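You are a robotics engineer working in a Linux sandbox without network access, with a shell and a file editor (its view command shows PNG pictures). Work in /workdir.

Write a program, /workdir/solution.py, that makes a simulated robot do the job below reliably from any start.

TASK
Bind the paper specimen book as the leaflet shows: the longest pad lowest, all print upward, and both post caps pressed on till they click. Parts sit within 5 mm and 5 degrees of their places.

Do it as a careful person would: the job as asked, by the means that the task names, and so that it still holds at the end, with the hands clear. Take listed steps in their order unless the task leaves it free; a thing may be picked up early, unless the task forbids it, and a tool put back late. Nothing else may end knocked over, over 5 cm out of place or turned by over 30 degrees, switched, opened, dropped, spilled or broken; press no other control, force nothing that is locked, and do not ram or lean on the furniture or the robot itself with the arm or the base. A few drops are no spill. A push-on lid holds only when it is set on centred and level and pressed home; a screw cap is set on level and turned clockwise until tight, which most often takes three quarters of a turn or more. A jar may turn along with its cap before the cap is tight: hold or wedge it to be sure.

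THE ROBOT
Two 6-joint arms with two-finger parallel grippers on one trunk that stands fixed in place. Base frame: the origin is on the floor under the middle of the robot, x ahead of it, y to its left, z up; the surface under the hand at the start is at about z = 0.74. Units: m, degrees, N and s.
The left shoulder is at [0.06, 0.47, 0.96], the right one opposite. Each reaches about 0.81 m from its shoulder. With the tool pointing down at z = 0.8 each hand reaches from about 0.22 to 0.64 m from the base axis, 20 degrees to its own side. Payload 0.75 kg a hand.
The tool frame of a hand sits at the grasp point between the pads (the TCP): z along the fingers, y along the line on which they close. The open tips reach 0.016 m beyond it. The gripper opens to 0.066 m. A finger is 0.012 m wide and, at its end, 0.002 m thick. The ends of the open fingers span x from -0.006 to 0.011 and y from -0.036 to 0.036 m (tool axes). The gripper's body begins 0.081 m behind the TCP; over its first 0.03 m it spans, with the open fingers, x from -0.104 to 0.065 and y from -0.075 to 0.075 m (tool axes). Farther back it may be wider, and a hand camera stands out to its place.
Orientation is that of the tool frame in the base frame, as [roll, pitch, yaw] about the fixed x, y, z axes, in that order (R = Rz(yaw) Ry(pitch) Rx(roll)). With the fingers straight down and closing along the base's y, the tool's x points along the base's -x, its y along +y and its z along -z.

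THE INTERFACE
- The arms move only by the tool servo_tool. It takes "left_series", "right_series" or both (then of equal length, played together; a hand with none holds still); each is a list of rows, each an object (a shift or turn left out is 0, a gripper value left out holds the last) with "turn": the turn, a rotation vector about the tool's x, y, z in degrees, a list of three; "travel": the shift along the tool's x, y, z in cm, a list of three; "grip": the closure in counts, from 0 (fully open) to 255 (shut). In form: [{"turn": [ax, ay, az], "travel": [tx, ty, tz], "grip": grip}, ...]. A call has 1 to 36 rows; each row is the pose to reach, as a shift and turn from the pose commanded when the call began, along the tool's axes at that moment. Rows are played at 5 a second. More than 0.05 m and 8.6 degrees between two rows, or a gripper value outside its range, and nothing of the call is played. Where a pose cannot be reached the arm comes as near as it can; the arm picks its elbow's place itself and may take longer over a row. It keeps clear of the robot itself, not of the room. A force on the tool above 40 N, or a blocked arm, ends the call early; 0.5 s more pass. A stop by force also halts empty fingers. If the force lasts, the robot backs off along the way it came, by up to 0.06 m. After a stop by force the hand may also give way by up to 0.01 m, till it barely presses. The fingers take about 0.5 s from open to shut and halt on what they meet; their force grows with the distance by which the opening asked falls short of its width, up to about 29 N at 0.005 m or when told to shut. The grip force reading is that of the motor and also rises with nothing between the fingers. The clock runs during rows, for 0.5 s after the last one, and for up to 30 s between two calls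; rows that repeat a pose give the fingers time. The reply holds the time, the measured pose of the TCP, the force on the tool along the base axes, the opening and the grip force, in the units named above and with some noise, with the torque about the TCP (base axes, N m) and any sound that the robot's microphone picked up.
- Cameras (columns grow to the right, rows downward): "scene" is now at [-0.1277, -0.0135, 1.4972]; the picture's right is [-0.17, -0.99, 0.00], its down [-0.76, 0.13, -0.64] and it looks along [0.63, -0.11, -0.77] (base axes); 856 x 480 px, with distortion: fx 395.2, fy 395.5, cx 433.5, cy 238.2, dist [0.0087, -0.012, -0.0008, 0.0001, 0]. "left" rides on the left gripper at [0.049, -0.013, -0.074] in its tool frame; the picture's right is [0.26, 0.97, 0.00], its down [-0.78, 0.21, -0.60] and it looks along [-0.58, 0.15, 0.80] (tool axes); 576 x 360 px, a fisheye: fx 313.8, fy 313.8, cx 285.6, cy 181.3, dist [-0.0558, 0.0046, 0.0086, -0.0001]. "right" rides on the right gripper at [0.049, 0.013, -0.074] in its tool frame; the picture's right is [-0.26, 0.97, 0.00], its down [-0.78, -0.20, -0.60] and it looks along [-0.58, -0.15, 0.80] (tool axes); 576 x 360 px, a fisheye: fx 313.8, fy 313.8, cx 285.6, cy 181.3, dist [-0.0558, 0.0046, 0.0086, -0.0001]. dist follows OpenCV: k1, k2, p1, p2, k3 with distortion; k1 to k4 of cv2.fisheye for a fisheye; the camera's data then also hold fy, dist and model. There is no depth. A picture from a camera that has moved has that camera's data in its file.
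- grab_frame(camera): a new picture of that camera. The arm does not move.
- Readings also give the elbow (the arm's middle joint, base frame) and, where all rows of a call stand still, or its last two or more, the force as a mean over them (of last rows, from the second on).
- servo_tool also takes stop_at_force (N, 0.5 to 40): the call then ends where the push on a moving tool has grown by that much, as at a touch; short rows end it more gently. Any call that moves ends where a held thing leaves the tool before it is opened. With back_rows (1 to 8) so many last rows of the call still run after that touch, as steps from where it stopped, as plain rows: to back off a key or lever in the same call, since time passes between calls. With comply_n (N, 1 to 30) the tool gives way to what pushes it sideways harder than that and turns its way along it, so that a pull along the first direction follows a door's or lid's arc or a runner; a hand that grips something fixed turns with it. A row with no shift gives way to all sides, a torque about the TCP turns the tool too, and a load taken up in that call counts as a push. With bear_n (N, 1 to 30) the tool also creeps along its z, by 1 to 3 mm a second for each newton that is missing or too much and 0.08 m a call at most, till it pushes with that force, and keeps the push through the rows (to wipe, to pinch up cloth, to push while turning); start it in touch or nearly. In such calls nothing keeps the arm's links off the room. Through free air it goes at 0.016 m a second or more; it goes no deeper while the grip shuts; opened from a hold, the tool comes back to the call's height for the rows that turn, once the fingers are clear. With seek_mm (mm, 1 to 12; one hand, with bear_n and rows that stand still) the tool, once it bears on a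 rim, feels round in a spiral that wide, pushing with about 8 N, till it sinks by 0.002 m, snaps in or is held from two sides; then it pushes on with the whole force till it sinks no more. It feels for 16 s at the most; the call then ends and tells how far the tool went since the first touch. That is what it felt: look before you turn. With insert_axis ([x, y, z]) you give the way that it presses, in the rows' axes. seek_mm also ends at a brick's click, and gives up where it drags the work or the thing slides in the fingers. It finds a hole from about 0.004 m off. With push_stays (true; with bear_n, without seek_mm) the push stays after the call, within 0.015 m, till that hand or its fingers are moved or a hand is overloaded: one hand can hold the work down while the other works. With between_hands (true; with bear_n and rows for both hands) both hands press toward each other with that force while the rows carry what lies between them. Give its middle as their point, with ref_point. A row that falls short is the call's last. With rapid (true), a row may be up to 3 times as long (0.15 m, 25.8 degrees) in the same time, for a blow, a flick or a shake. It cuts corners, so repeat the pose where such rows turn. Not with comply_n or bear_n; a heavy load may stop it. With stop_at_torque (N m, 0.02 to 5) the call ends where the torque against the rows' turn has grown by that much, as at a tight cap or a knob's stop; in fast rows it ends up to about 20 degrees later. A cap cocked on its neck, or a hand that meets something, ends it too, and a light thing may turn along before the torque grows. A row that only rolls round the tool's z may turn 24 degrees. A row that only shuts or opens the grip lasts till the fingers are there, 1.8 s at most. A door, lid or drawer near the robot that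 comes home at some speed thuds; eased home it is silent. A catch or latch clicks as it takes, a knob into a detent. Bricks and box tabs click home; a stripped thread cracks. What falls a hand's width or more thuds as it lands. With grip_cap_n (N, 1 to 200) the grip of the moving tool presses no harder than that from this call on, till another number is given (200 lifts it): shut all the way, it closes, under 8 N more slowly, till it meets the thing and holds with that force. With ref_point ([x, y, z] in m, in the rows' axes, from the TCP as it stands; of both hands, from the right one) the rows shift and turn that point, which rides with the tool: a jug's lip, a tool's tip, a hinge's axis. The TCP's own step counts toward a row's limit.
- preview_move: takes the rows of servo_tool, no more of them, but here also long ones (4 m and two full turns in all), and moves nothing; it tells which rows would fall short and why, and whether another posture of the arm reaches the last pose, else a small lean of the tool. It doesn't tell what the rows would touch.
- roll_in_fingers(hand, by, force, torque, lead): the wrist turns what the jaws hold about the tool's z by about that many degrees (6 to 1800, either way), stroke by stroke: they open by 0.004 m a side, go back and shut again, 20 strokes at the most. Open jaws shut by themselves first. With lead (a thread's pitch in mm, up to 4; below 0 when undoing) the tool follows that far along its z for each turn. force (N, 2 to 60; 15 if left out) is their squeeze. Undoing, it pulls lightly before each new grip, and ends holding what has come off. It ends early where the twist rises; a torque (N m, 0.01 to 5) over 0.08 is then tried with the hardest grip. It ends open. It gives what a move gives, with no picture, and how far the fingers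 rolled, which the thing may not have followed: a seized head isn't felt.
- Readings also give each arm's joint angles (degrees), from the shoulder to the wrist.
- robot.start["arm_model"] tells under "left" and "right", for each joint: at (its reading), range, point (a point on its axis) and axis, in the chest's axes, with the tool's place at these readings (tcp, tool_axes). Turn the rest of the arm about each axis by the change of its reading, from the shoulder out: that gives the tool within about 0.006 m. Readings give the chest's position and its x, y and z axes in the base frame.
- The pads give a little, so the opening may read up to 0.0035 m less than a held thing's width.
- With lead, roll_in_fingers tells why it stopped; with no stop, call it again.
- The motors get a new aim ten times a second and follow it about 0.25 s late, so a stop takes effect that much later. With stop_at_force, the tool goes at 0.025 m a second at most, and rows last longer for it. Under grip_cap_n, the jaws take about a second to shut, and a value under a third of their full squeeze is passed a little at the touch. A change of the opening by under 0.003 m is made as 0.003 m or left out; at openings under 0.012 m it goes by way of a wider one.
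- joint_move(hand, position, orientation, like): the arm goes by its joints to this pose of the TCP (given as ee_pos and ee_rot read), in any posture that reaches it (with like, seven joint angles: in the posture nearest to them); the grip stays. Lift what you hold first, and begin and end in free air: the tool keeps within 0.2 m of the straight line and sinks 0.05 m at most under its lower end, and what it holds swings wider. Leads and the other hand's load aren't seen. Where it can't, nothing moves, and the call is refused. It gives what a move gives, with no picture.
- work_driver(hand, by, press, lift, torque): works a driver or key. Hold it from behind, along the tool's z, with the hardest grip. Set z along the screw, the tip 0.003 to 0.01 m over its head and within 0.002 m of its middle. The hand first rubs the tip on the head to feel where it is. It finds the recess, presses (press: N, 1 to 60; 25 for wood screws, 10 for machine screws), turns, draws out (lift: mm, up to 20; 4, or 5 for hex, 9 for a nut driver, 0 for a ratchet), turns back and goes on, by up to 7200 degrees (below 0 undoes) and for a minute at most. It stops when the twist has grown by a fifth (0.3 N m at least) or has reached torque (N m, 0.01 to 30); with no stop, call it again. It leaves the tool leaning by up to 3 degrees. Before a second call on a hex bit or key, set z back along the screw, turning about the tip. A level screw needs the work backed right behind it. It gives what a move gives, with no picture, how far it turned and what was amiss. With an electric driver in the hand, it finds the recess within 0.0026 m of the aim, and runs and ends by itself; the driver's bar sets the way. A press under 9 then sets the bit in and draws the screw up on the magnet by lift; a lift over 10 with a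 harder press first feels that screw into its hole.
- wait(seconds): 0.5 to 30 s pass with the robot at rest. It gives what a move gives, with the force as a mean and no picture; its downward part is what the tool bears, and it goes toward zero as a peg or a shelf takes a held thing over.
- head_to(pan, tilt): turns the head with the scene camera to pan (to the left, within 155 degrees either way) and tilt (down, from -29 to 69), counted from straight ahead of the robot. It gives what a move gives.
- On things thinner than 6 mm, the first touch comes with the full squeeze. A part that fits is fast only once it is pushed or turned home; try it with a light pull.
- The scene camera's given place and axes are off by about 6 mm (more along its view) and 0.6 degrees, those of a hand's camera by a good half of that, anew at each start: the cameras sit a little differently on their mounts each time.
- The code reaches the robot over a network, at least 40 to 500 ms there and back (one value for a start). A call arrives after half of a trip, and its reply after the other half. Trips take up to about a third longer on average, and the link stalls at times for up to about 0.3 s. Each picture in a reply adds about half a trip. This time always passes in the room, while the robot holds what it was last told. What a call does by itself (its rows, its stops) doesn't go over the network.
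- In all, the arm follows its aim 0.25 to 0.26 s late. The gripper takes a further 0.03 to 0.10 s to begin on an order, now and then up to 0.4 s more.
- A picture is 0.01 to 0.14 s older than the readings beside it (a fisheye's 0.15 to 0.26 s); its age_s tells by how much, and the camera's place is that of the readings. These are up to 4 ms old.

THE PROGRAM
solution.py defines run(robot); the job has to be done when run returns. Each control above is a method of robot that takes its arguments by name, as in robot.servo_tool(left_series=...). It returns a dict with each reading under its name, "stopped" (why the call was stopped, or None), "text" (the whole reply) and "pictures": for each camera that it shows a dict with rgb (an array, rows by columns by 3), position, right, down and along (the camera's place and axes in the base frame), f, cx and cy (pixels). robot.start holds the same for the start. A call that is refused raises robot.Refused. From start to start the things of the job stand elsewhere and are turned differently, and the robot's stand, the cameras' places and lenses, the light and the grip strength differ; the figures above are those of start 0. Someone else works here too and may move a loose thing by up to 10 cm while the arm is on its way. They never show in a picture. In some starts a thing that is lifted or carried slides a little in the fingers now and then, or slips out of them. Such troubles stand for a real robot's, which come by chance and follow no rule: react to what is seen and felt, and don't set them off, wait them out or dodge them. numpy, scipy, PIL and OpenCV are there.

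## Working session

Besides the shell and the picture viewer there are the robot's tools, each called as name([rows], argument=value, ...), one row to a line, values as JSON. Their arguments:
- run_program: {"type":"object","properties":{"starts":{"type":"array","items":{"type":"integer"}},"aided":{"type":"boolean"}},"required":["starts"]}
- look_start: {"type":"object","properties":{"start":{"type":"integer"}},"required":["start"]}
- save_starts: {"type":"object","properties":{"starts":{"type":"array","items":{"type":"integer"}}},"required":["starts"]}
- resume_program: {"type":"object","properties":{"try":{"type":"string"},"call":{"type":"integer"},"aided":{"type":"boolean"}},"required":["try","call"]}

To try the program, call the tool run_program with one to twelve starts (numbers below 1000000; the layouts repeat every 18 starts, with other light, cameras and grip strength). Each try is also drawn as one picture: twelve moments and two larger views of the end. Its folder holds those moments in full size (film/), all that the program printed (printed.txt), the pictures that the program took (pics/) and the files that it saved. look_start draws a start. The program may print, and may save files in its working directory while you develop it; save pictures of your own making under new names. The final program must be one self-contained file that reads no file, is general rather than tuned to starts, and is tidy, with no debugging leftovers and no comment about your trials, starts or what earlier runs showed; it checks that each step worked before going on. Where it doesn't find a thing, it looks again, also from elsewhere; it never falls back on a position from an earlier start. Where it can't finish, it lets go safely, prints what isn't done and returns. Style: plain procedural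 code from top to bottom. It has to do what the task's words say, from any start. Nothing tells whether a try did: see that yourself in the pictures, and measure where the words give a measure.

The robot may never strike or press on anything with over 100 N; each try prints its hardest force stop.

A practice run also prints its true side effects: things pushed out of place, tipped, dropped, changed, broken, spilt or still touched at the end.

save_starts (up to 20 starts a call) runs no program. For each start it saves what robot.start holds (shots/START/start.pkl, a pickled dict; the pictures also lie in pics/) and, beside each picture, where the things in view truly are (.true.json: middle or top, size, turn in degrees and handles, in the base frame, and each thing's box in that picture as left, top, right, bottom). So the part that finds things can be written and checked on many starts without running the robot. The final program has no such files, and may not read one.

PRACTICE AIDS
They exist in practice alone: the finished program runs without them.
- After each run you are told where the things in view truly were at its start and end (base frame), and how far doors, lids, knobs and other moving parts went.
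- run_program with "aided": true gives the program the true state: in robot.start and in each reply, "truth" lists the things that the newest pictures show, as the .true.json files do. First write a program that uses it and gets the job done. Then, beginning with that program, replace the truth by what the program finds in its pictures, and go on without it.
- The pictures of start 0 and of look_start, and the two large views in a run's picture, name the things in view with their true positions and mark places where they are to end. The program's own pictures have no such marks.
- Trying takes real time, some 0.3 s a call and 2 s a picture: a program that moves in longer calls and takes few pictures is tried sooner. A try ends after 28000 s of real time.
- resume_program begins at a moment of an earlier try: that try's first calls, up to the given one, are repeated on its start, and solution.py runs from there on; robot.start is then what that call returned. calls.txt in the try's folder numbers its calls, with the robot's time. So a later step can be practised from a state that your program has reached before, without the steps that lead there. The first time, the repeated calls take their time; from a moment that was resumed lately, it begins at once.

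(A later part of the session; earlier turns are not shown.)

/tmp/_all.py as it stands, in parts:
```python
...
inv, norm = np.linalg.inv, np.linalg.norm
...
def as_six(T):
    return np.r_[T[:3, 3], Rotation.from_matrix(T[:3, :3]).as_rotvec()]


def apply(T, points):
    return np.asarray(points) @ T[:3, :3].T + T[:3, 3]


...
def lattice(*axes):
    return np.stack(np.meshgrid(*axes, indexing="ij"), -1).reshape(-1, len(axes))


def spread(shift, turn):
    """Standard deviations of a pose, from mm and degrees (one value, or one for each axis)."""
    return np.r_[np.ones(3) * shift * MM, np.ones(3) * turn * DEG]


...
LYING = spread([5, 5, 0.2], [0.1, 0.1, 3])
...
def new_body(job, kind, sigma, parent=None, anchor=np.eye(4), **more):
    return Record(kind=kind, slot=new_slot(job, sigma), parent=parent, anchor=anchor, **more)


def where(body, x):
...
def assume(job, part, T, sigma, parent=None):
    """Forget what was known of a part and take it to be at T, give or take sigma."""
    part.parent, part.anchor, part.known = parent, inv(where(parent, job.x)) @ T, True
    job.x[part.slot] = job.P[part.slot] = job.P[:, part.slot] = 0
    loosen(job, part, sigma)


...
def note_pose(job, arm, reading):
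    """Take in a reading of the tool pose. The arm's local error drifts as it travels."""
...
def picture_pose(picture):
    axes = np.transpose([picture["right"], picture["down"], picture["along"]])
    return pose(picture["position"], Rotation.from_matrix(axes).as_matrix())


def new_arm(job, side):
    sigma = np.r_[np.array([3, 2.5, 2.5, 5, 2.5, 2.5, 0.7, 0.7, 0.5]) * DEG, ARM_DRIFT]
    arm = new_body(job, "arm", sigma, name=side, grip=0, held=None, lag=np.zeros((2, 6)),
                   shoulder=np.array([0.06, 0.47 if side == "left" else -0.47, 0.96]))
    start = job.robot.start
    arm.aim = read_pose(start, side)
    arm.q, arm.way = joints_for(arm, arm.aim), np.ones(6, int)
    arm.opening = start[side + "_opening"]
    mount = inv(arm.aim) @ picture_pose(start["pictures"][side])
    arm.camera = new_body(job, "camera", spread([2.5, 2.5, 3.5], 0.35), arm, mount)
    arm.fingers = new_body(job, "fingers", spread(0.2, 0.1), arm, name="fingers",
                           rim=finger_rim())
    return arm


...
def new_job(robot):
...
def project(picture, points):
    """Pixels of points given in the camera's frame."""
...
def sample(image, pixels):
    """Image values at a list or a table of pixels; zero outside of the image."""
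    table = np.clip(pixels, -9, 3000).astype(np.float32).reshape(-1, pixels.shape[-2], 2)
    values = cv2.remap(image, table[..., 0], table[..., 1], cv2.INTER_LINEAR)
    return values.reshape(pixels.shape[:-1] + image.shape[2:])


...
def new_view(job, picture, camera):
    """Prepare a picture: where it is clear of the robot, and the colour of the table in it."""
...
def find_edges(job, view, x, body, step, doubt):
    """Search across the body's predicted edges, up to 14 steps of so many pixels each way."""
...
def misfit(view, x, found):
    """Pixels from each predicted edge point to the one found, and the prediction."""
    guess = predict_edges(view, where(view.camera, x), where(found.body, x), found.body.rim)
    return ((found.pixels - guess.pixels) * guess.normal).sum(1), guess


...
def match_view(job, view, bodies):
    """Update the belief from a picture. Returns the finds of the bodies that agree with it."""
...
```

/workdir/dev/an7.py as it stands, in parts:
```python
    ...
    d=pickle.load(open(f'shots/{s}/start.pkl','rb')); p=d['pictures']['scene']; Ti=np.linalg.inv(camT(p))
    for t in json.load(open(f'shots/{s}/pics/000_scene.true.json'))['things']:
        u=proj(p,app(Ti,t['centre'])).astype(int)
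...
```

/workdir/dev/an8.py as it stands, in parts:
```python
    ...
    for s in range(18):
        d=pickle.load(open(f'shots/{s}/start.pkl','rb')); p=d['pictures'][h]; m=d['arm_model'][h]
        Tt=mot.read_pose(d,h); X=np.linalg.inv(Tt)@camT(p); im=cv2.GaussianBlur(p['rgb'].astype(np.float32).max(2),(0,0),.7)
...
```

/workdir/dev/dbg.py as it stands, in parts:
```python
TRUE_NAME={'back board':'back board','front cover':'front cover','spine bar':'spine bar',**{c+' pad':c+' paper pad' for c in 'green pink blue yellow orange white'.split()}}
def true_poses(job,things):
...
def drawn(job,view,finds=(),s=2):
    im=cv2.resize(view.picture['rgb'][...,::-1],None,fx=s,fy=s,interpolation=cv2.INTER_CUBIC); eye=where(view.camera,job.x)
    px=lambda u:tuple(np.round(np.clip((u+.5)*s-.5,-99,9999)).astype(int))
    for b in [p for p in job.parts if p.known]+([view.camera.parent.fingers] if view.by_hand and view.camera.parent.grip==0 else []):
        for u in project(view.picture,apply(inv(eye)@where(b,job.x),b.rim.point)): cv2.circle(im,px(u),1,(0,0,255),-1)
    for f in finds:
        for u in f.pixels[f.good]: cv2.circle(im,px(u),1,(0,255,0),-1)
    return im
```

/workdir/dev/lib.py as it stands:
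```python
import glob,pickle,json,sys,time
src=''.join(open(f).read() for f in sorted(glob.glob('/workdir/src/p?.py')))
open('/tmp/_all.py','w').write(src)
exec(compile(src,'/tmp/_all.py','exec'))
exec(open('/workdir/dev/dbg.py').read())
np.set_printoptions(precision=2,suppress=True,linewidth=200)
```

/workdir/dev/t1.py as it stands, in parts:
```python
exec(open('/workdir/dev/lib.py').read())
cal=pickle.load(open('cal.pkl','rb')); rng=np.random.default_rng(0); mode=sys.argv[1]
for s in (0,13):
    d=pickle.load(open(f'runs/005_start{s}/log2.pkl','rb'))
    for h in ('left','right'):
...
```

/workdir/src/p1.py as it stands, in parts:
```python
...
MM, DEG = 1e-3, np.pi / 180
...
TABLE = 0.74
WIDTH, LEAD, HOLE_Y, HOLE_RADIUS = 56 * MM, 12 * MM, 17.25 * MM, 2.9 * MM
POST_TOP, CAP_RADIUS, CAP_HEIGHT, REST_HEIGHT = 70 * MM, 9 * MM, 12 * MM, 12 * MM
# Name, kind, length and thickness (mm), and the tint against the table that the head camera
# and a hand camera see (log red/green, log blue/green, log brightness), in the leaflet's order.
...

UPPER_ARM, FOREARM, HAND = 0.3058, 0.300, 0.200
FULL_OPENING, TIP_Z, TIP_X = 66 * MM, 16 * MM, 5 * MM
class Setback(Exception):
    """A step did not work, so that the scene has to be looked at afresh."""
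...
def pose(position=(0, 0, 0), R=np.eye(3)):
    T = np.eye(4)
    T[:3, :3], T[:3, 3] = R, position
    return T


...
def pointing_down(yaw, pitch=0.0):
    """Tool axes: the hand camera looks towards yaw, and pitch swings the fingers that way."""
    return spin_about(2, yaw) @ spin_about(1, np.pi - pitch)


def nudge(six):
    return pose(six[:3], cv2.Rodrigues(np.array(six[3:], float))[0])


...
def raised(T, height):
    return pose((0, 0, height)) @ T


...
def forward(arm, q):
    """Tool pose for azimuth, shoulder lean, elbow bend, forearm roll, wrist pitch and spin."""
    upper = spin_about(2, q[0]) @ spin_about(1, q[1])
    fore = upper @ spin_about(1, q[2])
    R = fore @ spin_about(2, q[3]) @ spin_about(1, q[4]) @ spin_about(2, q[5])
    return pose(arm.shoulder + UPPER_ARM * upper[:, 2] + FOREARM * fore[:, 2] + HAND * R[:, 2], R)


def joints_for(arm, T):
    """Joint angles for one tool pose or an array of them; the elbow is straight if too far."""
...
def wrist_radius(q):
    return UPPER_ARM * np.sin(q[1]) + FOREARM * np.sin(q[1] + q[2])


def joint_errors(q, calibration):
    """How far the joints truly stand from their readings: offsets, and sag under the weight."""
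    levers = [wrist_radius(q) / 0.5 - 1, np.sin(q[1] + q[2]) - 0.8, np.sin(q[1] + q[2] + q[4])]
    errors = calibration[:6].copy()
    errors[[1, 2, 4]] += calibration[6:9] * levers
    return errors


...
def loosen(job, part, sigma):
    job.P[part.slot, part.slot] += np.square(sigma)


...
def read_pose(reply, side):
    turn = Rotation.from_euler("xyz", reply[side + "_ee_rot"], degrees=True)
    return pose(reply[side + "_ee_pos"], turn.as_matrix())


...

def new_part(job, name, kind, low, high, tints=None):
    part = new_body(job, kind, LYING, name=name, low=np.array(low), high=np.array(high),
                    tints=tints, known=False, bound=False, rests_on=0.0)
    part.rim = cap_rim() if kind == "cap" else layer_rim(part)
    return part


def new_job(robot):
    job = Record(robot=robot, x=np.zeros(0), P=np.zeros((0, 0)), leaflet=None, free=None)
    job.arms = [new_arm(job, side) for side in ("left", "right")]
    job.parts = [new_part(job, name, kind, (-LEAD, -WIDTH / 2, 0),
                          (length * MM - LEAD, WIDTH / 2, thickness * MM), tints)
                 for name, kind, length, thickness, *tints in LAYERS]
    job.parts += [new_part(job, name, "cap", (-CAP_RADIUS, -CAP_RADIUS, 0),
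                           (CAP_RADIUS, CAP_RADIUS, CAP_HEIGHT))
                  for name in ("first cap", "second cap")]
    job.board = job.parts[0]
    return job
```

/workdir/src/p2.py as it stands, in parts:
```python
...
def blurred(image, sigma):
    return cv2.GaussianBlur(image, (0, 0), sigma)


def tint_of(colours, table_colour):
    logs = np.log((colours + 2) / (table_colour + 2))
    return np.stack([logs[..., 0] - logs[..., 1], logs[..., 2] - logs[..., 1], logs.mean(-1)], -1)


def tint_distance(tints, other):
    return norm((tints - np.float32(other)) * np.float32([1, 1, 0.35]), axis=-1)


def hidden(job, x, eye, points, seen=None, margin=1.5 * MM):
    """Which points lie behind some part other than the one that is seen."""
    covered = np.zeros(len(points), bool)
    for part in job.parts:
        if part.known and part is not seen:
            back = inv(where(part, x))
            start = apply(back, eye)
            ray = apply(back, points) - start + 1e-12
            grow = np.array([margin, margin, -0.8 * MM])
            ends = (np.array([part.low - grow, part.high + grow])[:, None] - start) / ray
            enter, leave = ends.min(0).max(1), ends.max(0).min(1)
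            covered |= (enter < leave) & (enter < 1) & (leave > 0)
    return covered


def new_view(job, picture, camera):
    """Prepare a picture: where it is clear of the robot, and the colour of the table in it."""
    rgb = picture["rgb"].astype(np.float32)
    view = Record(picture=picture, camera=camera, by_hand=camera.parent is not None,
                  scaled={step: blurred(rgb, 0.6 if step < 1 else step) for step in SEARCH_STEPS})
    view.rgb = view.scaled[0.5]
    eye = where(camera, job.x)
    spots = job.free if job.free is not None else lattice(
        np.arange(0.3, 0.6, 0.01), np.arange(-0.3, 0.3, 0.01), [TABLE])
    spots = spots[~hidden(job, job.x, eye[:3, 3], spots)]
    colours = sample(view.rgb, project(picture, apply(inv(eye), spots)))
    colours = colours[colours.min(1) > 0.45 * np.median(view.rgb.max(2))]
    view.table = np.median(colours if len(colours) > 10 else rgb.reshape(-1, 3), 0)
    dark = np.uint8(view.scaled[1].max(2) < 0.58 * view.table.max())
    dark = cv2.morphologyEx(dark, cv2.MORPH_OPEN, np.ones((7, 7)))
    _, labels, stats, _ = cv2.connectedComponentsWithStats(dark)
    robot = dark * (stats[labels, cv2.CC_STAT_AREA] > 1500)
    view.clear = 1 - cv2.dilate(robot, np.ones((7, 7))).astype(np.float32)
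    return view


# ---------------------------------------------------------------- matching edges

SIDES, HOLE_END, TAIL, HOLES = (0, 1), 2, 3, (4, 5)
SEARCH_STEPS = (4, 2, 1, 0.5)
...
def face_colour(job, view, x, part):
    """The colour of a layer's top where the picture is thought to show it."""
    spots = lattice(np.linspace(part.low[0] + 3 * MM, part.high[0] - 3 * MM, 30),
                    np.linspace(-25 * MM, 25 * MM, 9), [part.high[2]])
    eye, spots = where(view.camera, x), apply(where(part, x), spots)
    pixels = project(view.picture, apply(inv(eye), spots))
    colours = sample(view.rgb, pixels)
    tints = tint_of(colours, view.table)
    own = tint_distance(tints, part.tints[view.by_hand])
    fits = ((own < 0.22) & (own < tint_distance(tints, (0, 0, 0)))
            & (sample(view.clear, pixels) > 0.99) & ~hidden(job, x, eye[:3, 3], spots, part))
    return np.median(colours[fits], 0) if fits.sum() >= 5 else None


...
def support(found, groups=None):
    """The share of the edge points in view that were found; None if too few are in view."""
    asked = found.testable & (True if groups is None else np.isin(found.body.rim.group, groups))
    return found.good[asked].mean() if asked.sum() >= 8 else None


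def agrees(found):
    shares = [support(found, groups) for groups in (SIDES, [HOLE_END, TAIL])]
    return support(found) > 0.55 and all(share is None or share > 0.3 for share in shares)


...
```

```bash
cd /workdir; cat > dev/t2.py <<'E'
exec(open('/workdir/dev/lib.py').read())
data={}
def collect(job,view,parts,tag):
    for p in parts:
        sp=lattice(np.linspace(p.low[0]+.005,p.high[0]-.005,12),np.linspace(-.015,.015,5),[p.high[2]]); u=project(view.picture,apply(inv(where(view.camera,job.x))@where(p,job.x),sp))
        ok=sample(view.clear,u)>.99
        if ok.mean()>.7:
            c=sample(view.rgb,u)[ok]; m=np.median(c,0)
            if np.median(norm(c-m,axis=1))<12: data.setdefault(p.name,[]).append(np.r_[m,view.table,tag])
for s in range(36):
    st=pickle.load(open(f'shots/{s}/start.pkl','rb')); job=new_job(Record(start=st))
    tp=true_poses(job,json.load(open(f'shots/{s}/pics/000_scene.true.json'))['things'])
    for p in job.parts[:9]:
        if p.name in tp: assume(job,p,tp[p.name],LYING)
    cam=new_body(job,'camera',spread(4,.4),None,picture_pose(st['pictures']['scene']))
    view=new_view(job,st['pictures']['scene'],cam); collect(job,view,[p for p in job.parts if p.known],0)
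    for arm in job.arms:
        view=new_view(job,st['pictures'][arm.name],arm.camera); f=match_view(job,view,[p for p in job.parts if p.known]+[arm.fingers])
        collect(job,view,[v.body for k,v in f.items() if k!='fingers'],1)
        if 'fingers' in f: data.setdefault(arm.name,[]).append(job.x[arm.camera.slot]/spread(1,1))
for h in('left','right'): v=np.array(data.pop(h)); print(h,len(v),v.mean(0),v.std(0))
for s in (0,13):
    d=pickle.load(open(f'runs/005_start{s}/log2.pkl','rb')); job=new_job(Record(start=d['start'])); tp=true_poses(job,d['scenes'][0]['truth'])
    for p in job.parts[:9]: assume(job,p,tp[p.name],LYING)
    R={}; nf=[0,0]
    for e in d['log']:
        arm=job.arms[e['h']=='right']; note_pose(job,arm,picture_pose(e['pic'])@inv(arm.camera.anchor)); view=new_view(job,e['pic'],arm.camera)
        f=match_view(job,view,job.parts[:9]+[arm.fingers]); collect(job,view,[v.body for k,v in f.items() if k!='fingers'],2)
        for p in job.parts[:9]:
            if find_edges(job,view,job.x,p,.5,np.zeros((6,6))).testable.sum()>40: nf[p.name in f]+=1
        for k,v in f.items():
            er,g=misfit(view,job.x,v)
            for gi in range(6):
                m=v.good&(v.body.rim.group==gi)&(g.gain>1)
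                if m.sum()>4: R.setdefault((v.body.kind,gi),[]).append((er/g.gain)[m].mean())
    print(s,nf,{k:(round(np.mean(v),2),round(np.std(v),2)) for k,v in sorted(R.items())})
    print([(as_six(inv(tp[p.name])@where(p,job.x))/spread(1,1))[[0,1,2,5]] for p in job.parts[:9]])
im=np.full((900,1500,3),255,np.uint8)
for i,(k,v) in enumerate(data.items()):
    ox,oy=(i%5)*300,(i//5)*450
    for r in v:
        for c in range(3):
            col=[0,0,0]; col[2-c]=200; cv2.circle(im,(int(ox+(r[3+c]-80)*2.2),int(oy+440-r[c]*1.6)),3 if r[6]==0 else 1,col,1)
    cv2.putText(im,k,(ox+5,oy+15),0,.5,(0,0,0)); cv2.rectangle(im,(ox,oy),(ox+299,oy+449),(0,0,0))
cv2.imwrite('v.png',im); pickle.dump(data,open('coldata.pkl','wb'))
E
python dev/t2.py 2>&1 | sed 's/np.float64//g; s/array//g'
```

```text
left 36 [ 1.49  0.44  0.69  0.05  0.07 -0.21] [2.14 1.86 3.88 0.1  0.1  0.18]
right 36 [-0.76 -0.4  -0.04  0.07 -0.06  0.21] [2.51 2.22 3.93 0.1  0.11 0.19]
0 [6, 207] {('bar', 0): ((-0.02), (0.15)), ('bar', 1): ((-0.08), (0.07)), ('bar', 2): ((-0.06), (0.14)), ('bar', 3): ((-0.14), (0.05)), ('bar', 4): ((0.3), (0.11)), ('bar', 5): ((0.28), (0.03)), ('board', 0): ((-0.1), (0.22)), ('board', 1): ((-0.17), (0.33)), ('board', 2): ((-0.02), (0.19)), ('board', 3): ((-0.0), (0.0)), ('cover', 0): ((-0.11), (0.06)), ('cover', 1): ((-0.03), (0.11)), ('cover', 2): ((-0.06), (0.04)), ('cover', 3): ((-0.09), (0.16)), ('cover', 4): ((0.22), (0.17)), ('cover', 5): ((0.02), (0.08)), ('fingers', 0): ((-0.17), (0.07)), ('fingers', 1): ((-0.04), (0.04)), ('fingers', 2): ((0.05), (0.03)), ('fingers', 3): ((-0.18), (0.08)), ('fingers', 4): ((-0.05), (0.03)), ('fingers', 5): ((0.03), (0.04)), ('pad', 0): ((0.02), (0.06)), ('pad', 1): ((0.03), (0.09)), ('pad', 2): ((-0.02), (0.07)), ('pad', 3): ((-0.21),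 (0.25)), ('pad', 4): ((0.34), (0.09)), ('pad', 5): ((0.36), (0.1))}
[([ 0.93,  1.2 ,  0.72, -0.15]), ([-1.01, -1.43, -0.14, -0.12]), ([-0.78,  0.92,  0.01, -0.65]), ([-0.1 , -0.34, -0.25, -0.28]), ([ 0.43, -0.01, -0.08,  0.04]), ([-1.23,  0.83,  0.15,  0.03]), ([ 0.04, -1.72, -0.06,  0.02]), ([-1.02,  0.96, -0.13, -0.65]), ([ 0.16, -0.69, -0.24, -0.11])]
13 [26, 151] {('bar', 0): ((-0.01), (0.06)), ('bar', 1): ((0.04), (0.12)), ('bar', 2): ((-0.54), (0.0)), ('bar', 3): ((-0.3), (0.0)), ('bar', 4): ((-0.01), (0.0)), ('bar', 5): ((0.1), (0.0)), ('board', 0): ((-0.19), (0.27)), ('board', 1): ((-0.11), (0.14)), ('board', 2): ((0.01), (0.04)), ('board', 3): ((-0.09), (0.21)), ('cover', 0): ((-0.06), (0.01)), ('cover', 1): ((-0.01), (0.07)), ('cover', 2): ((-0.21), (0.0)), ('cover', 3): ((-0.03), (0.0)), ('cover', 4): ((0.13), (0.0)), ('cover', 5): ((-0.14), (0.0)), ('fingers', 0): ((-0.12), (0.07)), ('fingers', 1): ((-0.05), (0.02)), ('fingers', 2): ((0.05), (0.02)), ('fingers', 3): ((-0.15), (0.04)), ('fingers', 4): ((-0.06), (0.04)), ('fingers', 5): ((0.06), (0.03)), ('pad', 0): ((0.02), (0.04)), ('pad', 1): ((0.02), (0.06)), ('pad', 2): ((-0.04), (0.07)), ('pad', 3): ((-0.04), (0.22)), ('pad', 4): ((0.28), (0.11)), ('pad', 5): ((0.29), (0.14))}
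[([-0.13, -2.15,  0.63, -0.35]), ([-1.16, -6.03, -0.12, -0.25]), ([11.98, -1.04, -0.01, -0.21]), ([ 5.83,  3.94, -0.01, -0.72]), ([-1.41,  1.36, -0.3 , -0.56]), ([-2.67, -0.08,  0.01, -0.31]), ([ 1.56, -4.57, -0.05, -0.47]), ([-1.53, -3.34, -0.07, -0.17]), ([-1.43, -3.31, -0.14, -0.92])]
```

View /workdir/v.png

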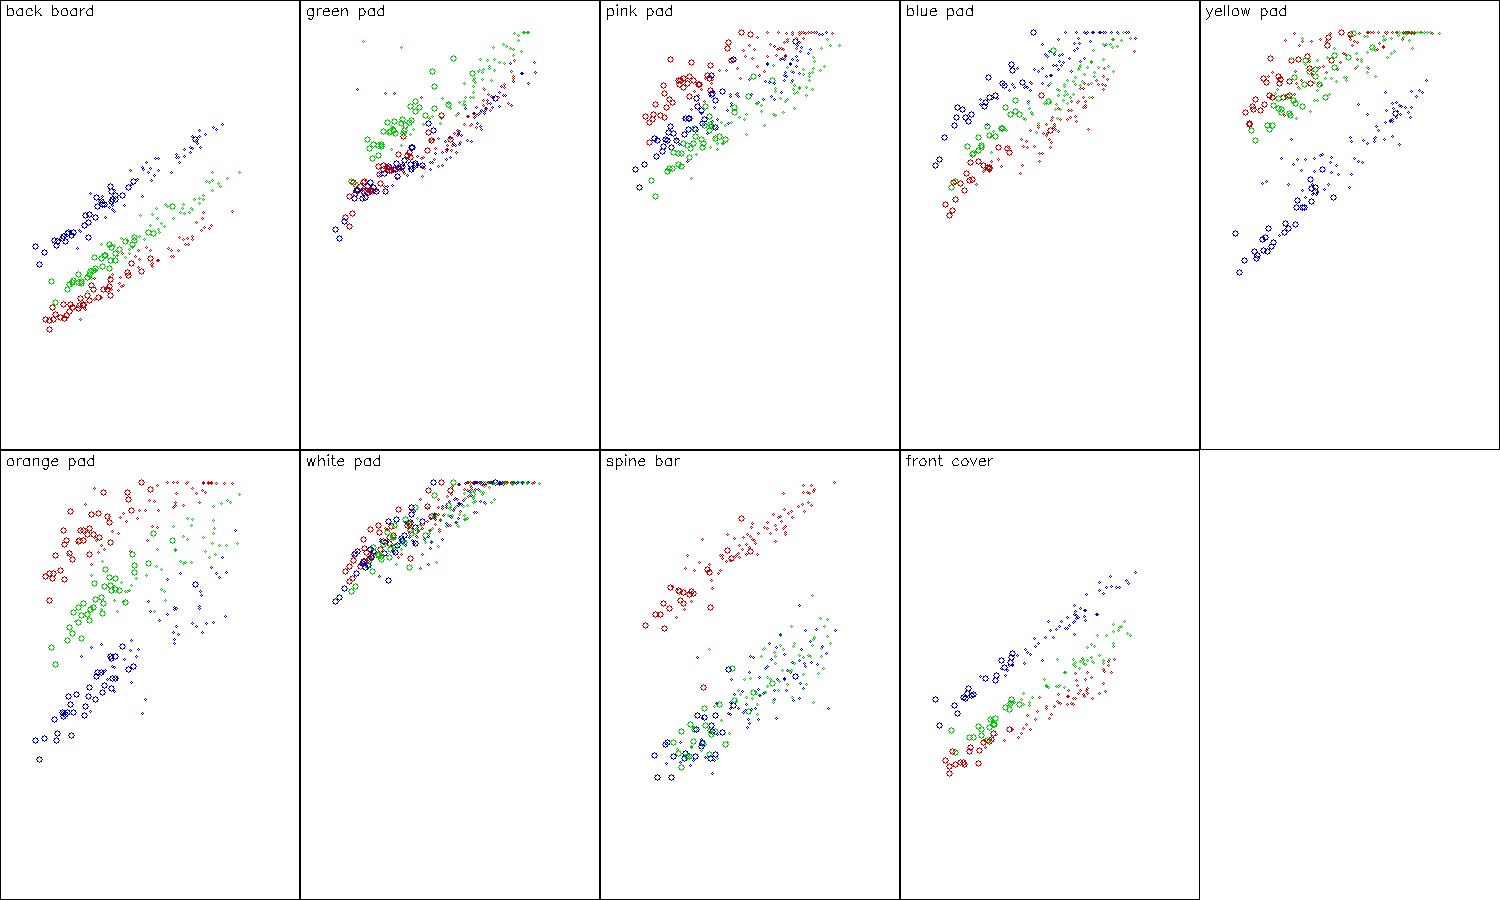

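```bash
cd /workdir; python - <<'E'
import pickle,numpy as np
np.set_printoptions(precision=1,suppress=True,linewidth=200)
d=pickle.load(open('coldata.pkl','rb'))
for k,v in d.items():
    v=np.array(v); off=np.array([np.median((v[:,c]-v[:,3+c])[v[:,c]<245]) for c in range(3)])
    r=v[:,:3]-np.minimum(v[:,3:6]+off,255); m=r.mean(1); ch=np.linalg.norm(r-m[:,None],axis=1)
    print(k,off,'scene',np.median((v[:,:3]-v[:,3:6])[v[:,6]==0],0),'bright',np.percentile(m,[2,50,98]),'chroma',np.percentile(ch,[50,90,98]))
v=np.vstack([np.array(x) for x in d.values()]); print(np.percentile(v[:,3:6]-v[:,4:5],[0,50,100],axis=0))
E
cat > dev/t3.py <<'E'
exec(open('/workdir/dev/lib.py').read())
s=13;ims=[]
d=pickle.load(open(f'runs/005_start{s}/log2.pkl','rb')); job=new_job(Record(start=d['start'])); tp=true_poses(job,d['scenes'][0]['truth'])
for p in job.parts[:9]: assume(job,p,tp[p.name],LYING)
for n,e in enumerate(d['log']):
    arm=job.arms[e['h']=='right']; note_pose(job,arm,picture_pose(e['pic'])@inv(arm.camera.anchor)); view=new_view(job,e['pic'],arm.camera)
    f=match_view(job,view,job.parts[:9]+[arm.fingers])
    bad=[p.name for p in job.parts[:9] if find_edges(job,view,job.x,p,.5,np.zeros((6,6))).testable.sum()>40 and p.name not in f]
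    if bad or n<1:
        print(n,bad,end=';'); 
        if len(ims)<6: ims.append(drawn(job,view,f.values(),1))
ims+=[ims[0]*0]*6
cv2.imwrite('v.png',np.vstack([np.hstack(ims[i:i+3]) for i in (0,3)]))
E
python dev/t3.py
```

```text
back board [-33.8 -17.5  17.9] scene [-32.1 -16.2  18.6] bright [-7.9 -0.  11.9] chroma [2.6 5.1 6.6]
green pad [45.2 66.  41.7] scene [48.7 70.8 44.4] bright [-13.5   0.4  22.5] chroma [2.1 3.6 9.4]
pink pad [94.8 56.5 71.5] scene [102.3  63.1  79.5] bright [-17.    0.6  17.8] chroma [2.6 6.2 9.1]
blue pad [49.1 65.1 87.6] scene [50.4 68.3 92.2] bright [-15.7   0.5  14.2] chroma [3.1 6.2 8.5]
yellow pad [98.1 86.3 29.6] scene [104.8  90.1  16.7] bright [-10.7   0.9  22.8] chroma [ 6.9 19.5 25.7]
orange pad [94.7 52.5  4.3] scene [101.9  56.1   0.5] bright [-20.5   1.2  21.4] chroma [ 8.3 16.3 24.4]
white pad [93.2 87.2 91.5] scene [99.7 92.3 94.2] bright [-16.2  -0.3  17.6] chroma [2.1 4.8 6.6]
spine bar [ 68.  -27.8 -30.6] scene [ 64.9 -29.5 -32.4] bright [-19.1   0.4  20.6] chroma [ 7.3 18.2 25.3]
front cover [-33.9 -19.1  11.2] scene [-27.4 -16.7  11.4] bright [-11.2   0.2   9.2] chroma [3.6 6.3 7.3]
[[-18.5   0.  -15.8]
 [ -6.    0.   -5.3]
 [ 10.    0.   10.2]]
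0 [];1 ['pink pad', 'spine bar'];3 ['pink pad'];4 ['pink pad'];5 ['pink pad'];6 ['pink pad'];7 ['pink pad'];9 ['pink pad'];10 ['back board'];11 ['pink pad'];13 ['pink pad'];14 ['pink pad'];15 ['pink pad'];16 ['pink pad'];17 ['pink pad'];18 ['pink pad'];20 ['pink pad'];21 ['pink pad'];22 ['pink pad'];23 ['pink pad'];24 ['pink pad'];25 ['pink pad'];41 ['blue pad', 'yellow pad'];47 ['front cover'];48 ['blue pad'];
```

View /workdir/v.png

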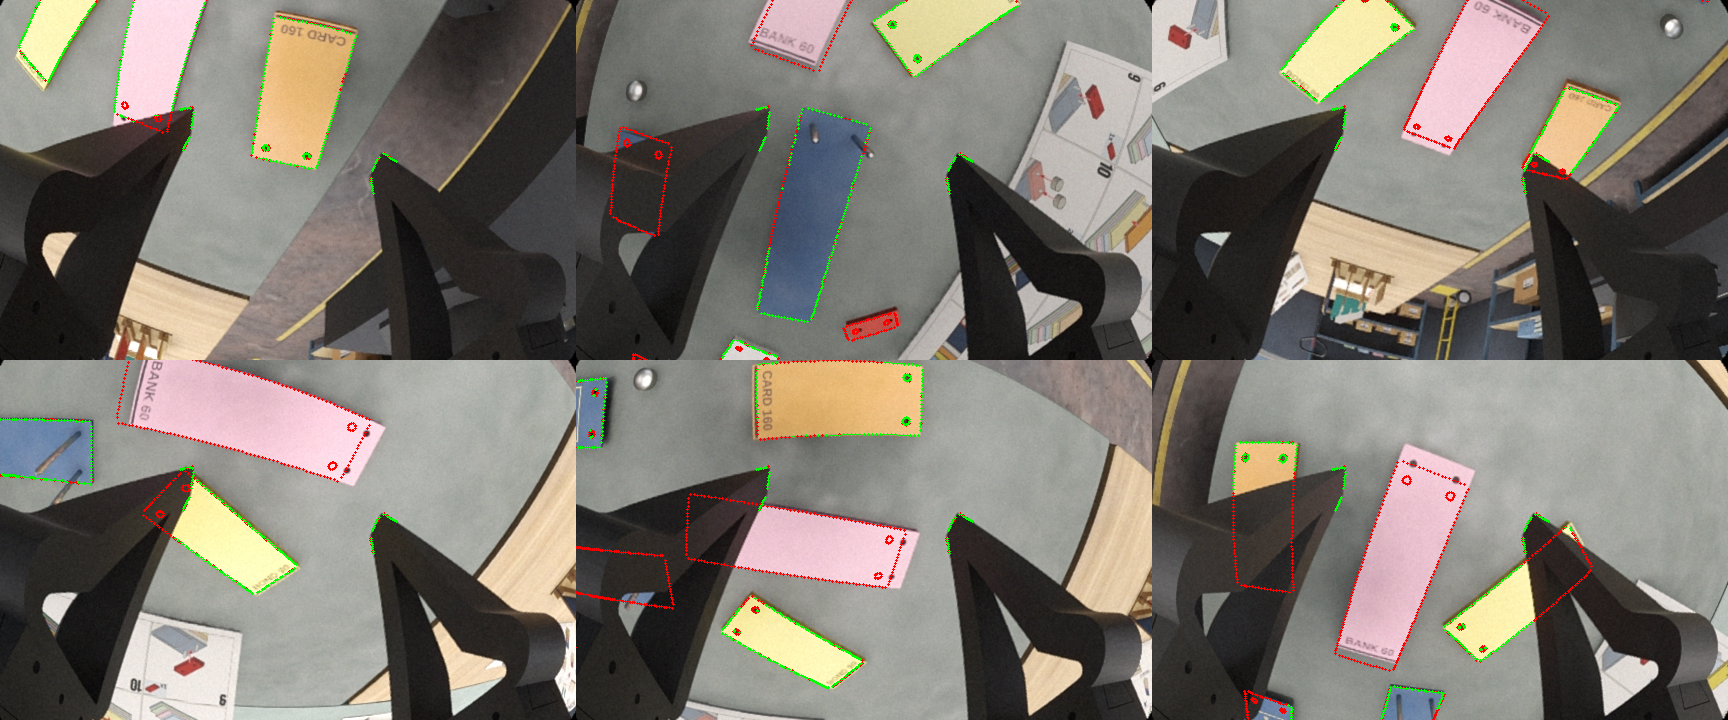

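```bash
cd /workdir; python - <<'E'
import re
s=open('src/p1.py').read()
a=s.index('# Name, kind, length'); b=s.index('UPPER_ARM, FOREARM')
s=s[:a]+'''# In the leaflet's order: name, kind, length and thickness (mm), and RGB less that of the table.
LAYERS = [
    ("back board", "board", 204, 3, (-33, -17, 18)),
    ("green pad", "pad", 200, 8, (46, 68, 43)),
    ("pink pad", "pad", 181, 8, (98, 59, 75)),
    ("blue pad", "pad", 162, 8, (50, 66, 89)),
    ("yellow pad", "pad", 143, 8, (101, 88, 22)),
    ("orange pad", "pad", 124, 8, (98, 54, 2)),
    ("white pad", "pad", 105, 8, (96, 89, 92)),
    ("front cover", "cover", 86, 3, (-32, -18, 12)),
    ("spine bar", "bar", 24, 8, (67, -28, -31)),
]

'''+s[b:]
s=s.replace('2.9 * MM','2.6 * MM').replace('tints=None','shade=None').replace('tints=tints','shade=shade').replace('MM), tints)','MM), shade)').replace('*tints in','shade in')
open('src/p1.py','w').write(s)
s=open('src/p2.py').read()
a=s.index('def tint_of'); b=s.index('def hidden')
s=s[:a]+'''def colour_distance(view, colours, shade):
    """How unlike a shade these colours are; brightness and saturation count for little."""
    expected = np.minimum(view.table + np.float32(shade), 255) - view.table
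    seen = colours - view.table
    hue, seen_hue = expected - expected.mean(), seen - seen.mean(-1, keepdims=True)
    saturation = np.clip(seen_hue @ hue / (hue @ hue + 1e-6), 0.7, 1.2)
    return np.hypot(norm(seen_hue - saturation[..., None] * hue, axis=-1),
                    0.3 * (seen.mean(-1) - expected.mean()))


'''+s[b:]
a=s.index('def new_view'); b=s.index('# ---------------------------------------------------------------- matching')
s=s[:a]+'''def finger_corners(opening, sign, back):
    """Corners of a finger's cross-sections at these distances from its tip (tool frame)."""
    return np.array([(x, sign * (opening / 2 + y), TIP_Z - b) for b in back
                     for x in (-0.5 * MM - 0.17 * b, 10.3 * MM + 0.25 * b)
                     for y in (0, 2 * MM + 0.4 * b)])


def new_view(job, picture, camera):
    """Prepare a picture: where it is clear of the fingers, and the colour of the table in it."""
    rgb = picture["rgb"].astype(np.float32)
    view = Record(picture=picture, camera=camera, clear=np.ones(rgb.shape[:2], np.float32),
                  scaled={step: blurred(rgb, 0.6 if step < 1 else step) for step in SEARCH_STEPS})
    view.rgb = view.scaled[0.5]
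    eye, arm = where(camera, job.x), camera.parent
    for sign in (-1, 1) if arm else ():
        corners = finger_corners(arm.opening, sign, np.arange(0, 0.121, 0.01))
        pixels = project(picture, apply(inv(eye) @ where(arm, job.x), corners))
        outline = cv2.convexHull(pixels.round().astype(np.int32))
        cv2.fillConvexPoly(view.clear, outline, 0)
        cv2.polylines(view.clear, [outline], True, 0, 7)
    spots = job.free if job.free is not None else lattice(
        np.arange(0.3, 0.6, 0.01), np.arange(-0.3, 0.3, 0.01), [TABLE])
    pixels = project(picture, apply(inv(eye), spots))
    shown = (sample(view.clear, pixels) > 0.99) & ~hidden(job, job.x, eye[:3, 3], spots)
    colours = sample(view.rgb, pixels)[shown]
    colours = colours[colours.min(1) > 70]
    view.table = np.median(colours if len(colours) > 10 else rgb.reshape(-1, 3), 0)
    return view


'''+s[b:]
s=s.replace('''    tints = tint_of(colours, view.table)
    own = tint_distance(tints, part.tints[view.by_hand])
    fits = ((own < 0.22) & (own < tint_distance(tints, (0, 0, 0)))
''','''    own = colour_distance(view, colours, part.shade)
    fits = ((own < 24) & (own < colour_distance(view, colours, (0, 0, 0)))
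''')
s=s.replace('for groups in (SIDES, [HOLE_END, TAIL])]','for groups in (SIDES, [HOLE_END, TAIL], HOLES)]')
open('src/p2.py','w').write(s)
s=open('dev/dbg.py').read()
s=s.replace("if view.by_hand and","if view.camera.parent and").replace("    for f in finds:","    cs,_=cv2.findContours(cv2.resize(np.uint8(view.clear<.5),None,fx=s,fy=s),cv2.RETR_LIST,cv2.CHAIN_APPROX_SIMPLE); cv2.drawContours(im,cs,-1,(255,0,255),1)\n    for f in finds:")
open('dev/dbg.py','w').write(s)
E
cat > src/p4.py <<'E'
# ---------------------------------------------------------------- moving the arms

def readings_for(job, arm, T):
    """The joint readings at which the tool truly is at T."""
    own = job.x[arm.slot]
    q = joints_for(arm, T @ inv(nudge(own[9:])))
    return q - joint_errors(q, own)


def joint_lag(arm, q, way):
    """How far a joint's aim must lie ahead of it, for weight and friction, to go this way."""
    radius = wrist_radius(q)
    weight = np.array([0, -2.91 * radius, -0.32, 0, 0, 0])
    friction = np.array([0.17, 0.3 + 1.85 * radius, 0.44, 0.1, 0.2, 0.3])
    return (weight + way * friction) * DEG + arm.lag[(way + 1) // 2, np.arange(6)]


def take_reply(job, arm, reply):
    note_pose(job, arm, read_pose(reply, arm.name))
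    arm.opening, arm.reply = reply[arm.name + "_opening"], reply


def send(job, arm, aims, **options):
    """Play these aims as rows, split up to keep within the limits on rows and calls."""
    poses, last = [], arm.aim
    for aim in aims:
        step = as_six(inv(last) @ aim)
        count = int(max(norm(step[:3]) / 0.045, norm(step[3:]) / (8 * DEG))) + 1
        poses += [last @ nudge(step * (k + 1) / count) for k in range(count)]
        last = aim
    while poses:
        rows = []
        for aim in poses[:36]:
            step = as_six(inv(arm.aim) @ aim)
            if norm(step[3:]) > 150 * DEG:
                break
            rows.append({"travel": (100 * step[:3]).tolist(), "turn": (step[3:] / DEG).tolist(),
                         "grip": arm.grip})
        take_reply(job, arm, job.robot.servo_tool(**{arm.name + "_series": rows}, **options))
        arm.aim, poses = poses[len(rows) - 1], poses[len(rows):]
        if arm.reply["stopped"]:
            arm.aim = forward(arm, arm.q)
            raise Setback(f"the {arm.name} arm was stopped: {arm.reply['stopped']}")


def set_aim(job, arm, aim):
    """Go by the joints to this aim, from which the rows count afterwards."""
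    angles = Rotation.from_matrix(aim[:3, :3]).as_euler("xyz", degrees=True)
    take_reply(job, arm, job.robot.joint_move(
        hand=arm.name, position=aim[:3, 3].tolist(), orientation=angles.tolist()))
    arm.aim = aim


def line(arm, start, end, step):
    """Poses along a straight line, turning the way that the wrist's range allows."""
    first, last = joints_for(arm, start), joints_for(arm, end)
    turn = np.abs(last - first)[3:].max() + abs(last[0] - first[0])
    count = int(max(norm(end[:3, 3] - start[:3, 3]) / step, turn / (10 * DEG))) + 1
    return [pose(start[:3, 3] + share * (end[:3, 3] - start[:3, 3]),
                 forward(arm, first + share * (last - first))[:3, :3])
            for share in np.arange(1, count + 1) / count]


def follow(job, arm, poses, learn=True):
    """Lead the tool through these true poses and come to rest at the last."""
    aims, reached, way = [], arm.q, arm.way
    for T in poses:
        q = readings_for(job, arm, T)
        turns = np.abs(q - reached) > [0.03, 0.03, 0.04, 0.08, 0.08, 0.15] * np.array(DEG)
        way = np.where(turns, np.sign(q - reached), way).astype(int)
        reached = np.where(turns, q, reached)
        aims.append(forward(arm, q + joint_lag(arm, q, way)))
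    send(job, arm, aims + aims[-1:] * 2)
    arm.way = way
    if learn:
        arm.lag[(way + 1) // 2, np.arange(6)] += np.clip(q - arm.q, -0.5 * DEG, 0.5 * DEG)


def move(job, arm, T, step=0.03, learn=True):
    follow(job, arm, line(arm, where(arm, job.x), T, step), learn)


def offset_from(job, arm, T):
    """The farthest that a point near the fingertips lies from where it would be at T."""
    near = lattice([-0.01, 0.02], [-0.02, 0.02], [TIP_Z])
    return norm(apply(where(arm, job.x), near) - apply(T, near), axis=1).max()


def settle(job, arm, T, within=0.8 * MM, step=0.01):
    """Move to T and correct until the tool is there."""
    for _ in range(6):
        if offset_from(job, arm, T) < within:
            break
        move(job, arm, T, step)


def set_opening(job, arm, opening):
    arm.grip = int(round(255 * (1 - min(opening / FULL_OPENING, 1))))
    send(job, arm, [arm.aim] * 5)


E
cat > dev/exp_common.py <<'E'
import pickle
exec_dbg=None
LOG=open('log.txt','w'); NPIC=[0]; REC=[]
def log(*a): print(*a,file=LOG,flush=True)
def six(T): return np.round(as_six(T)/spread(1,1),2)
def look(job,arm,tag=''):
    r=job.robot.grab_frame(camera=arm.name); picture=r['pictures'][arm.name]
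    note_pose(job,arm,picture_pose(picture)@inv(arm.camera.anchor))
    view=new_view(job,picture,arm.camera)
    REC.append(pickle.dumps(dict(tag=tag,picture=picture,arm=arm.name,job=Record(**{k:v for k,v in vars(job).items() if k!='robot'}),truth=r.get('truth'))))
    f=match_view(job,view,[p for p in job.parts if p.known and p.kind!='cap']+([arm.fingers] if arm.grip==0 else []))
    NPIC[0]+=1; cv2.imwrite(f'd{NPIC[0]:03d}.jpg',drawn(job,view,f.values(),1)); log('look',NPIC[0],tag,{k[:6]:round(support(v),2) for k,v in f.items()})
    job.truth=r.get('truth')
    return f
_follow=follow
def follow(job,arm,poses,learn=True):
    q0=arm.q.copy(); _follow(job,arm,poses,learn); q=readings_for(job,arm,poses[-1])
    log('  mv',len(poses),'want',np.round((q-q0)/DEG,2),'err',np.round((q-arm.q)/DEG,2),'mm',np.round((where(arm,job.x)-poses[-1])[:3,3]/MM,1),'F',arm.reply[arm.name+'_contact_force'])
def park(job,arm):
    T=pose((0.28,np.sign(arm.shoulder[1])*0.55,1.05),pointing_down(0)); move(job,arm,T,learn=False); set_aim(job,arm,T)
def grasp_at(s,yaw=0,pitch=0,h=1.5*MM):
    return pose((s,0,h+5.5*MM*abs(np.sin(pitch))),pointing_down(yaw,pitch))@pose((-TIP_X,0,-TIP_Z))
def tru(job,part):
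    t=[t for t in job.truth or [] if t['name']==TRUE_NAME.get(part.name,'post cap')]
    return [(k['centre'],k['yaw'],k['tilt'],k['foot_top_z']) for k in t]
def pick(job,arm,part,G,width=WIDTH):
    set_opening(job,arm,1); move(job,arm,raised(where(arm,job.x),max(0,0.87-where(arm,job.x)[2,3]))); move(job,arm,raised(where(part,job.x)@G,0.10)); look(job,arm,'hover')
    settle(job,arm,raised(where(part,job.x)@G,0.02),1.5*MM); look(job,arm,'near')
    settle(job,arm,raised(where(part,job.x)@G,0.012)); settle(job,arm,where(part,job.x)@G,1*MM,0.004); look(job,arm,'down')
    log('grasp error',six(inv(where(part,job.x)@G)@where(arm,job.x)))
    set_opening(job,arm,0); log('opening',arm.opening,arm.reply[arm.name+'_finger_force'],arm.reply['text'][:60])
    assume(job,part,where(part,job.x),spread(2,2),arm); arm.held=part
    for h in (0,0.025,0.07):
        if h: move(job,arm,raised(where(arm,job.x),h),0.01)
        loosen(job,part,spread([2,.5,2],[.5,3,.5])); look(job,arm,'held'); log('held',six(G@inv(where(arm,job.x))@where(part,job.x)),tru(job,part),arm.opening)
def thread(job,arm,part,height):
    board=job.board
    goal=lambda dx,z: where(board,job.x)@pose((dx,0,z))@inv(where(part,job.x))@where(arm,job.x)
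    move(job,arm,goal(0.03,0.09)); loosen(job,part,spread([1,.2,1],[.2,1,.2])); look(job,arm,'over'); log('held',six(inv(where(arm,job.x))@where(part,job.x)))
    settle(job,arm,goal(0.015,0.078),1.5*MM); look(job,arm,'over2'); settle(job,arm,goal(0,0.075),0.6*MM); loosen(job,part,spread(.3,.2)); look(job,arm,'above')
    settle(job,arm,goal(0,0.074),0.6*MM); log('align',six(inv(where(board,job.x))@where(part,job.x)))
    move(job,arm,goal(0,max(0.058,height+.002)),0.003,False); loosen(job,part,spread(1,1)); loosen(job,board,spread([1,1,0],[0,0,1])); look(job,arm,'in'); log('in',six(inv(where(board,job.x))@where(part,job.x)),tru(job,part),tru(job,board))
    move(job,arm,goal(0,height+.002),0.005,False); loosen(job,part,spread(1,1)); loosen(job,board,spread([1,1,0],[0,0,1])); look(job,arm,'low'); log('low',six(inv(where(board,job.x))@where(part,job.x)),tru(job,part),tru(job,board))
    set_opening(job,arm,1); log(arm.reply['text'][:80]); assume(job,part,where(board,job.x)@pose((0,0,height)),spread([.5,.5,.2],[.2,.2,1]),board); arm.held=None; part.bound=True
    move(job,arm,raised(where(arm,job.x),0.1),0.015); loosen(job,board,spread([1,1,0],[0,0,1])); look(job,arm,'after'); log('after',six(inv(where(board,job.x))@where(part,job.x)),tru(job,part),tru(job,board))
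def begin(robot):
    job=new_job(robot)
    for arm in job.arms: park(job,arm)
    robot.head_to(pan=0,tilt=50); tp=true_poses(job,robot.grab_frame(camera='scene')['truth'])
    for p in job.parts: assume(job,p,tp[p.name],LYING)
    return job
def run(robot):
    np.set_printoptions(precision=2,suppress=True,linewidth=200)
    try: experiment(begin(robot))
    finally: pickle.dump(REC,open('rec.pkl','wb'))
E
cat > dev/e1.py <<'E'
def experiment(job):
    arm=job.arms[1]; P=job.parts
    pick(job,arm,P[1],grasp_at(0.02)); thread(job,arm,P[1],0.003)
    pick(job,arm,P[6],grasp_at(0.02)); thread(job,arm,P[6],0.011)
E
cat > dev/mkexp.sh <<'E'
cd /workdir; cat src/p1.py src/p2.py src/p4.py dev/dbg.py dev/exp_common.py "$@" > solution.py; python -m py_compile solution.py
E
sh dev/mkexp.sh dev/e1.py; python dev/t3.py
```

```text
0 [];7 ['yellow pad'];8 ['blue pad'];9 ['yellow pad'];10 ['back board'];19 ['green pad'];41 ['blue pad'];47 ['front cover'];48 ['blue pad'];49 ['front cover'];
```

run_program(starts=[0], aided=true)

```text
start 0: the program ran to its end; ended at 143 s after 98 calls; force stops 0; side effects: none; picture: runs/007_start0/film.png
truly, at the start (base frame, m): back board middle [0.436, -0.169, 0.775], turned 92.0 degrees; green paper pad middle [0.309, -0.407, 0.744], turned -83.0 degrees; pink paper pad middle [0.423, 0.098, 0.744], turned -119.0 degrees; blue paper pad middle [0.553, -0.182, 0.744], turned -85.0 degrees; yellow paper pad middle [0.541, 0.052, 0.744], turned 86.0 degrees; orange paper pad middle [0.305, 0.114, 0.744], turned -86.0 degrees; white paper pad middle [0.434, -0.365, 0.744], turned -91.0 degrees; front cover middle [0.315, -0.061, 0.753], turned -72.0 degrees; spine bar middle [0.354, -0.234, 0.744], turned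 -137.0 degrees; post cap middle [0.423, -0.446, 0.746], turned -64.0 degrees; post cap middle [0.567, -0.332, 0.746], turned -6.0 degrees; specimen book leaflet middle [0.744, -0.121, 0.873], turned -87.0 degrees
truly, at the end (base frame, m): back board middle [0.438, -0.169, 0.775], turned 92.0 degrees; green paper pad middle [0.44, -0.171, 0.748], turned 91.0 degrees; pink paper pad middle [0.423, 0.098, 0.744], turned -119.0 degrees; blue paper pad middle [0.553, -0.182, 0.744], turned -85.0 degrees; yellow paper pad middle [0.541, 0.052, 0.744], turned 86.0 degrees; orange paper pad middle [0.305, 0.114, 0.744], turned -86.0 degrees; white paper pad middle [0.441, -0.218, 0.756], turned 91.0 degrees; front cover middle [0.315, -0.061, 0.753], turned -72.0 degrees; spine bar middle [0.354, -0.234, 0.744], turned -137.0 degrees; post cap middle [0.423, -0.446, 0.746], turned -64.0 degrees; post cap middle [0.567, -0.332, 0.746], turned -6.0 degrees; specimen book leaflet middle [0.744, -0.121, 0.873], turned -87.0 degrees; yellow tier card middle [0.378, 0.855, 0.781], turned -90.0 degrees; orange tier card middle [0.426, 0.855, 0.793], turned -90.0 degrees; red tier card middle [0.474, 0.855, 0.804], turned -90.0 degrees
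```

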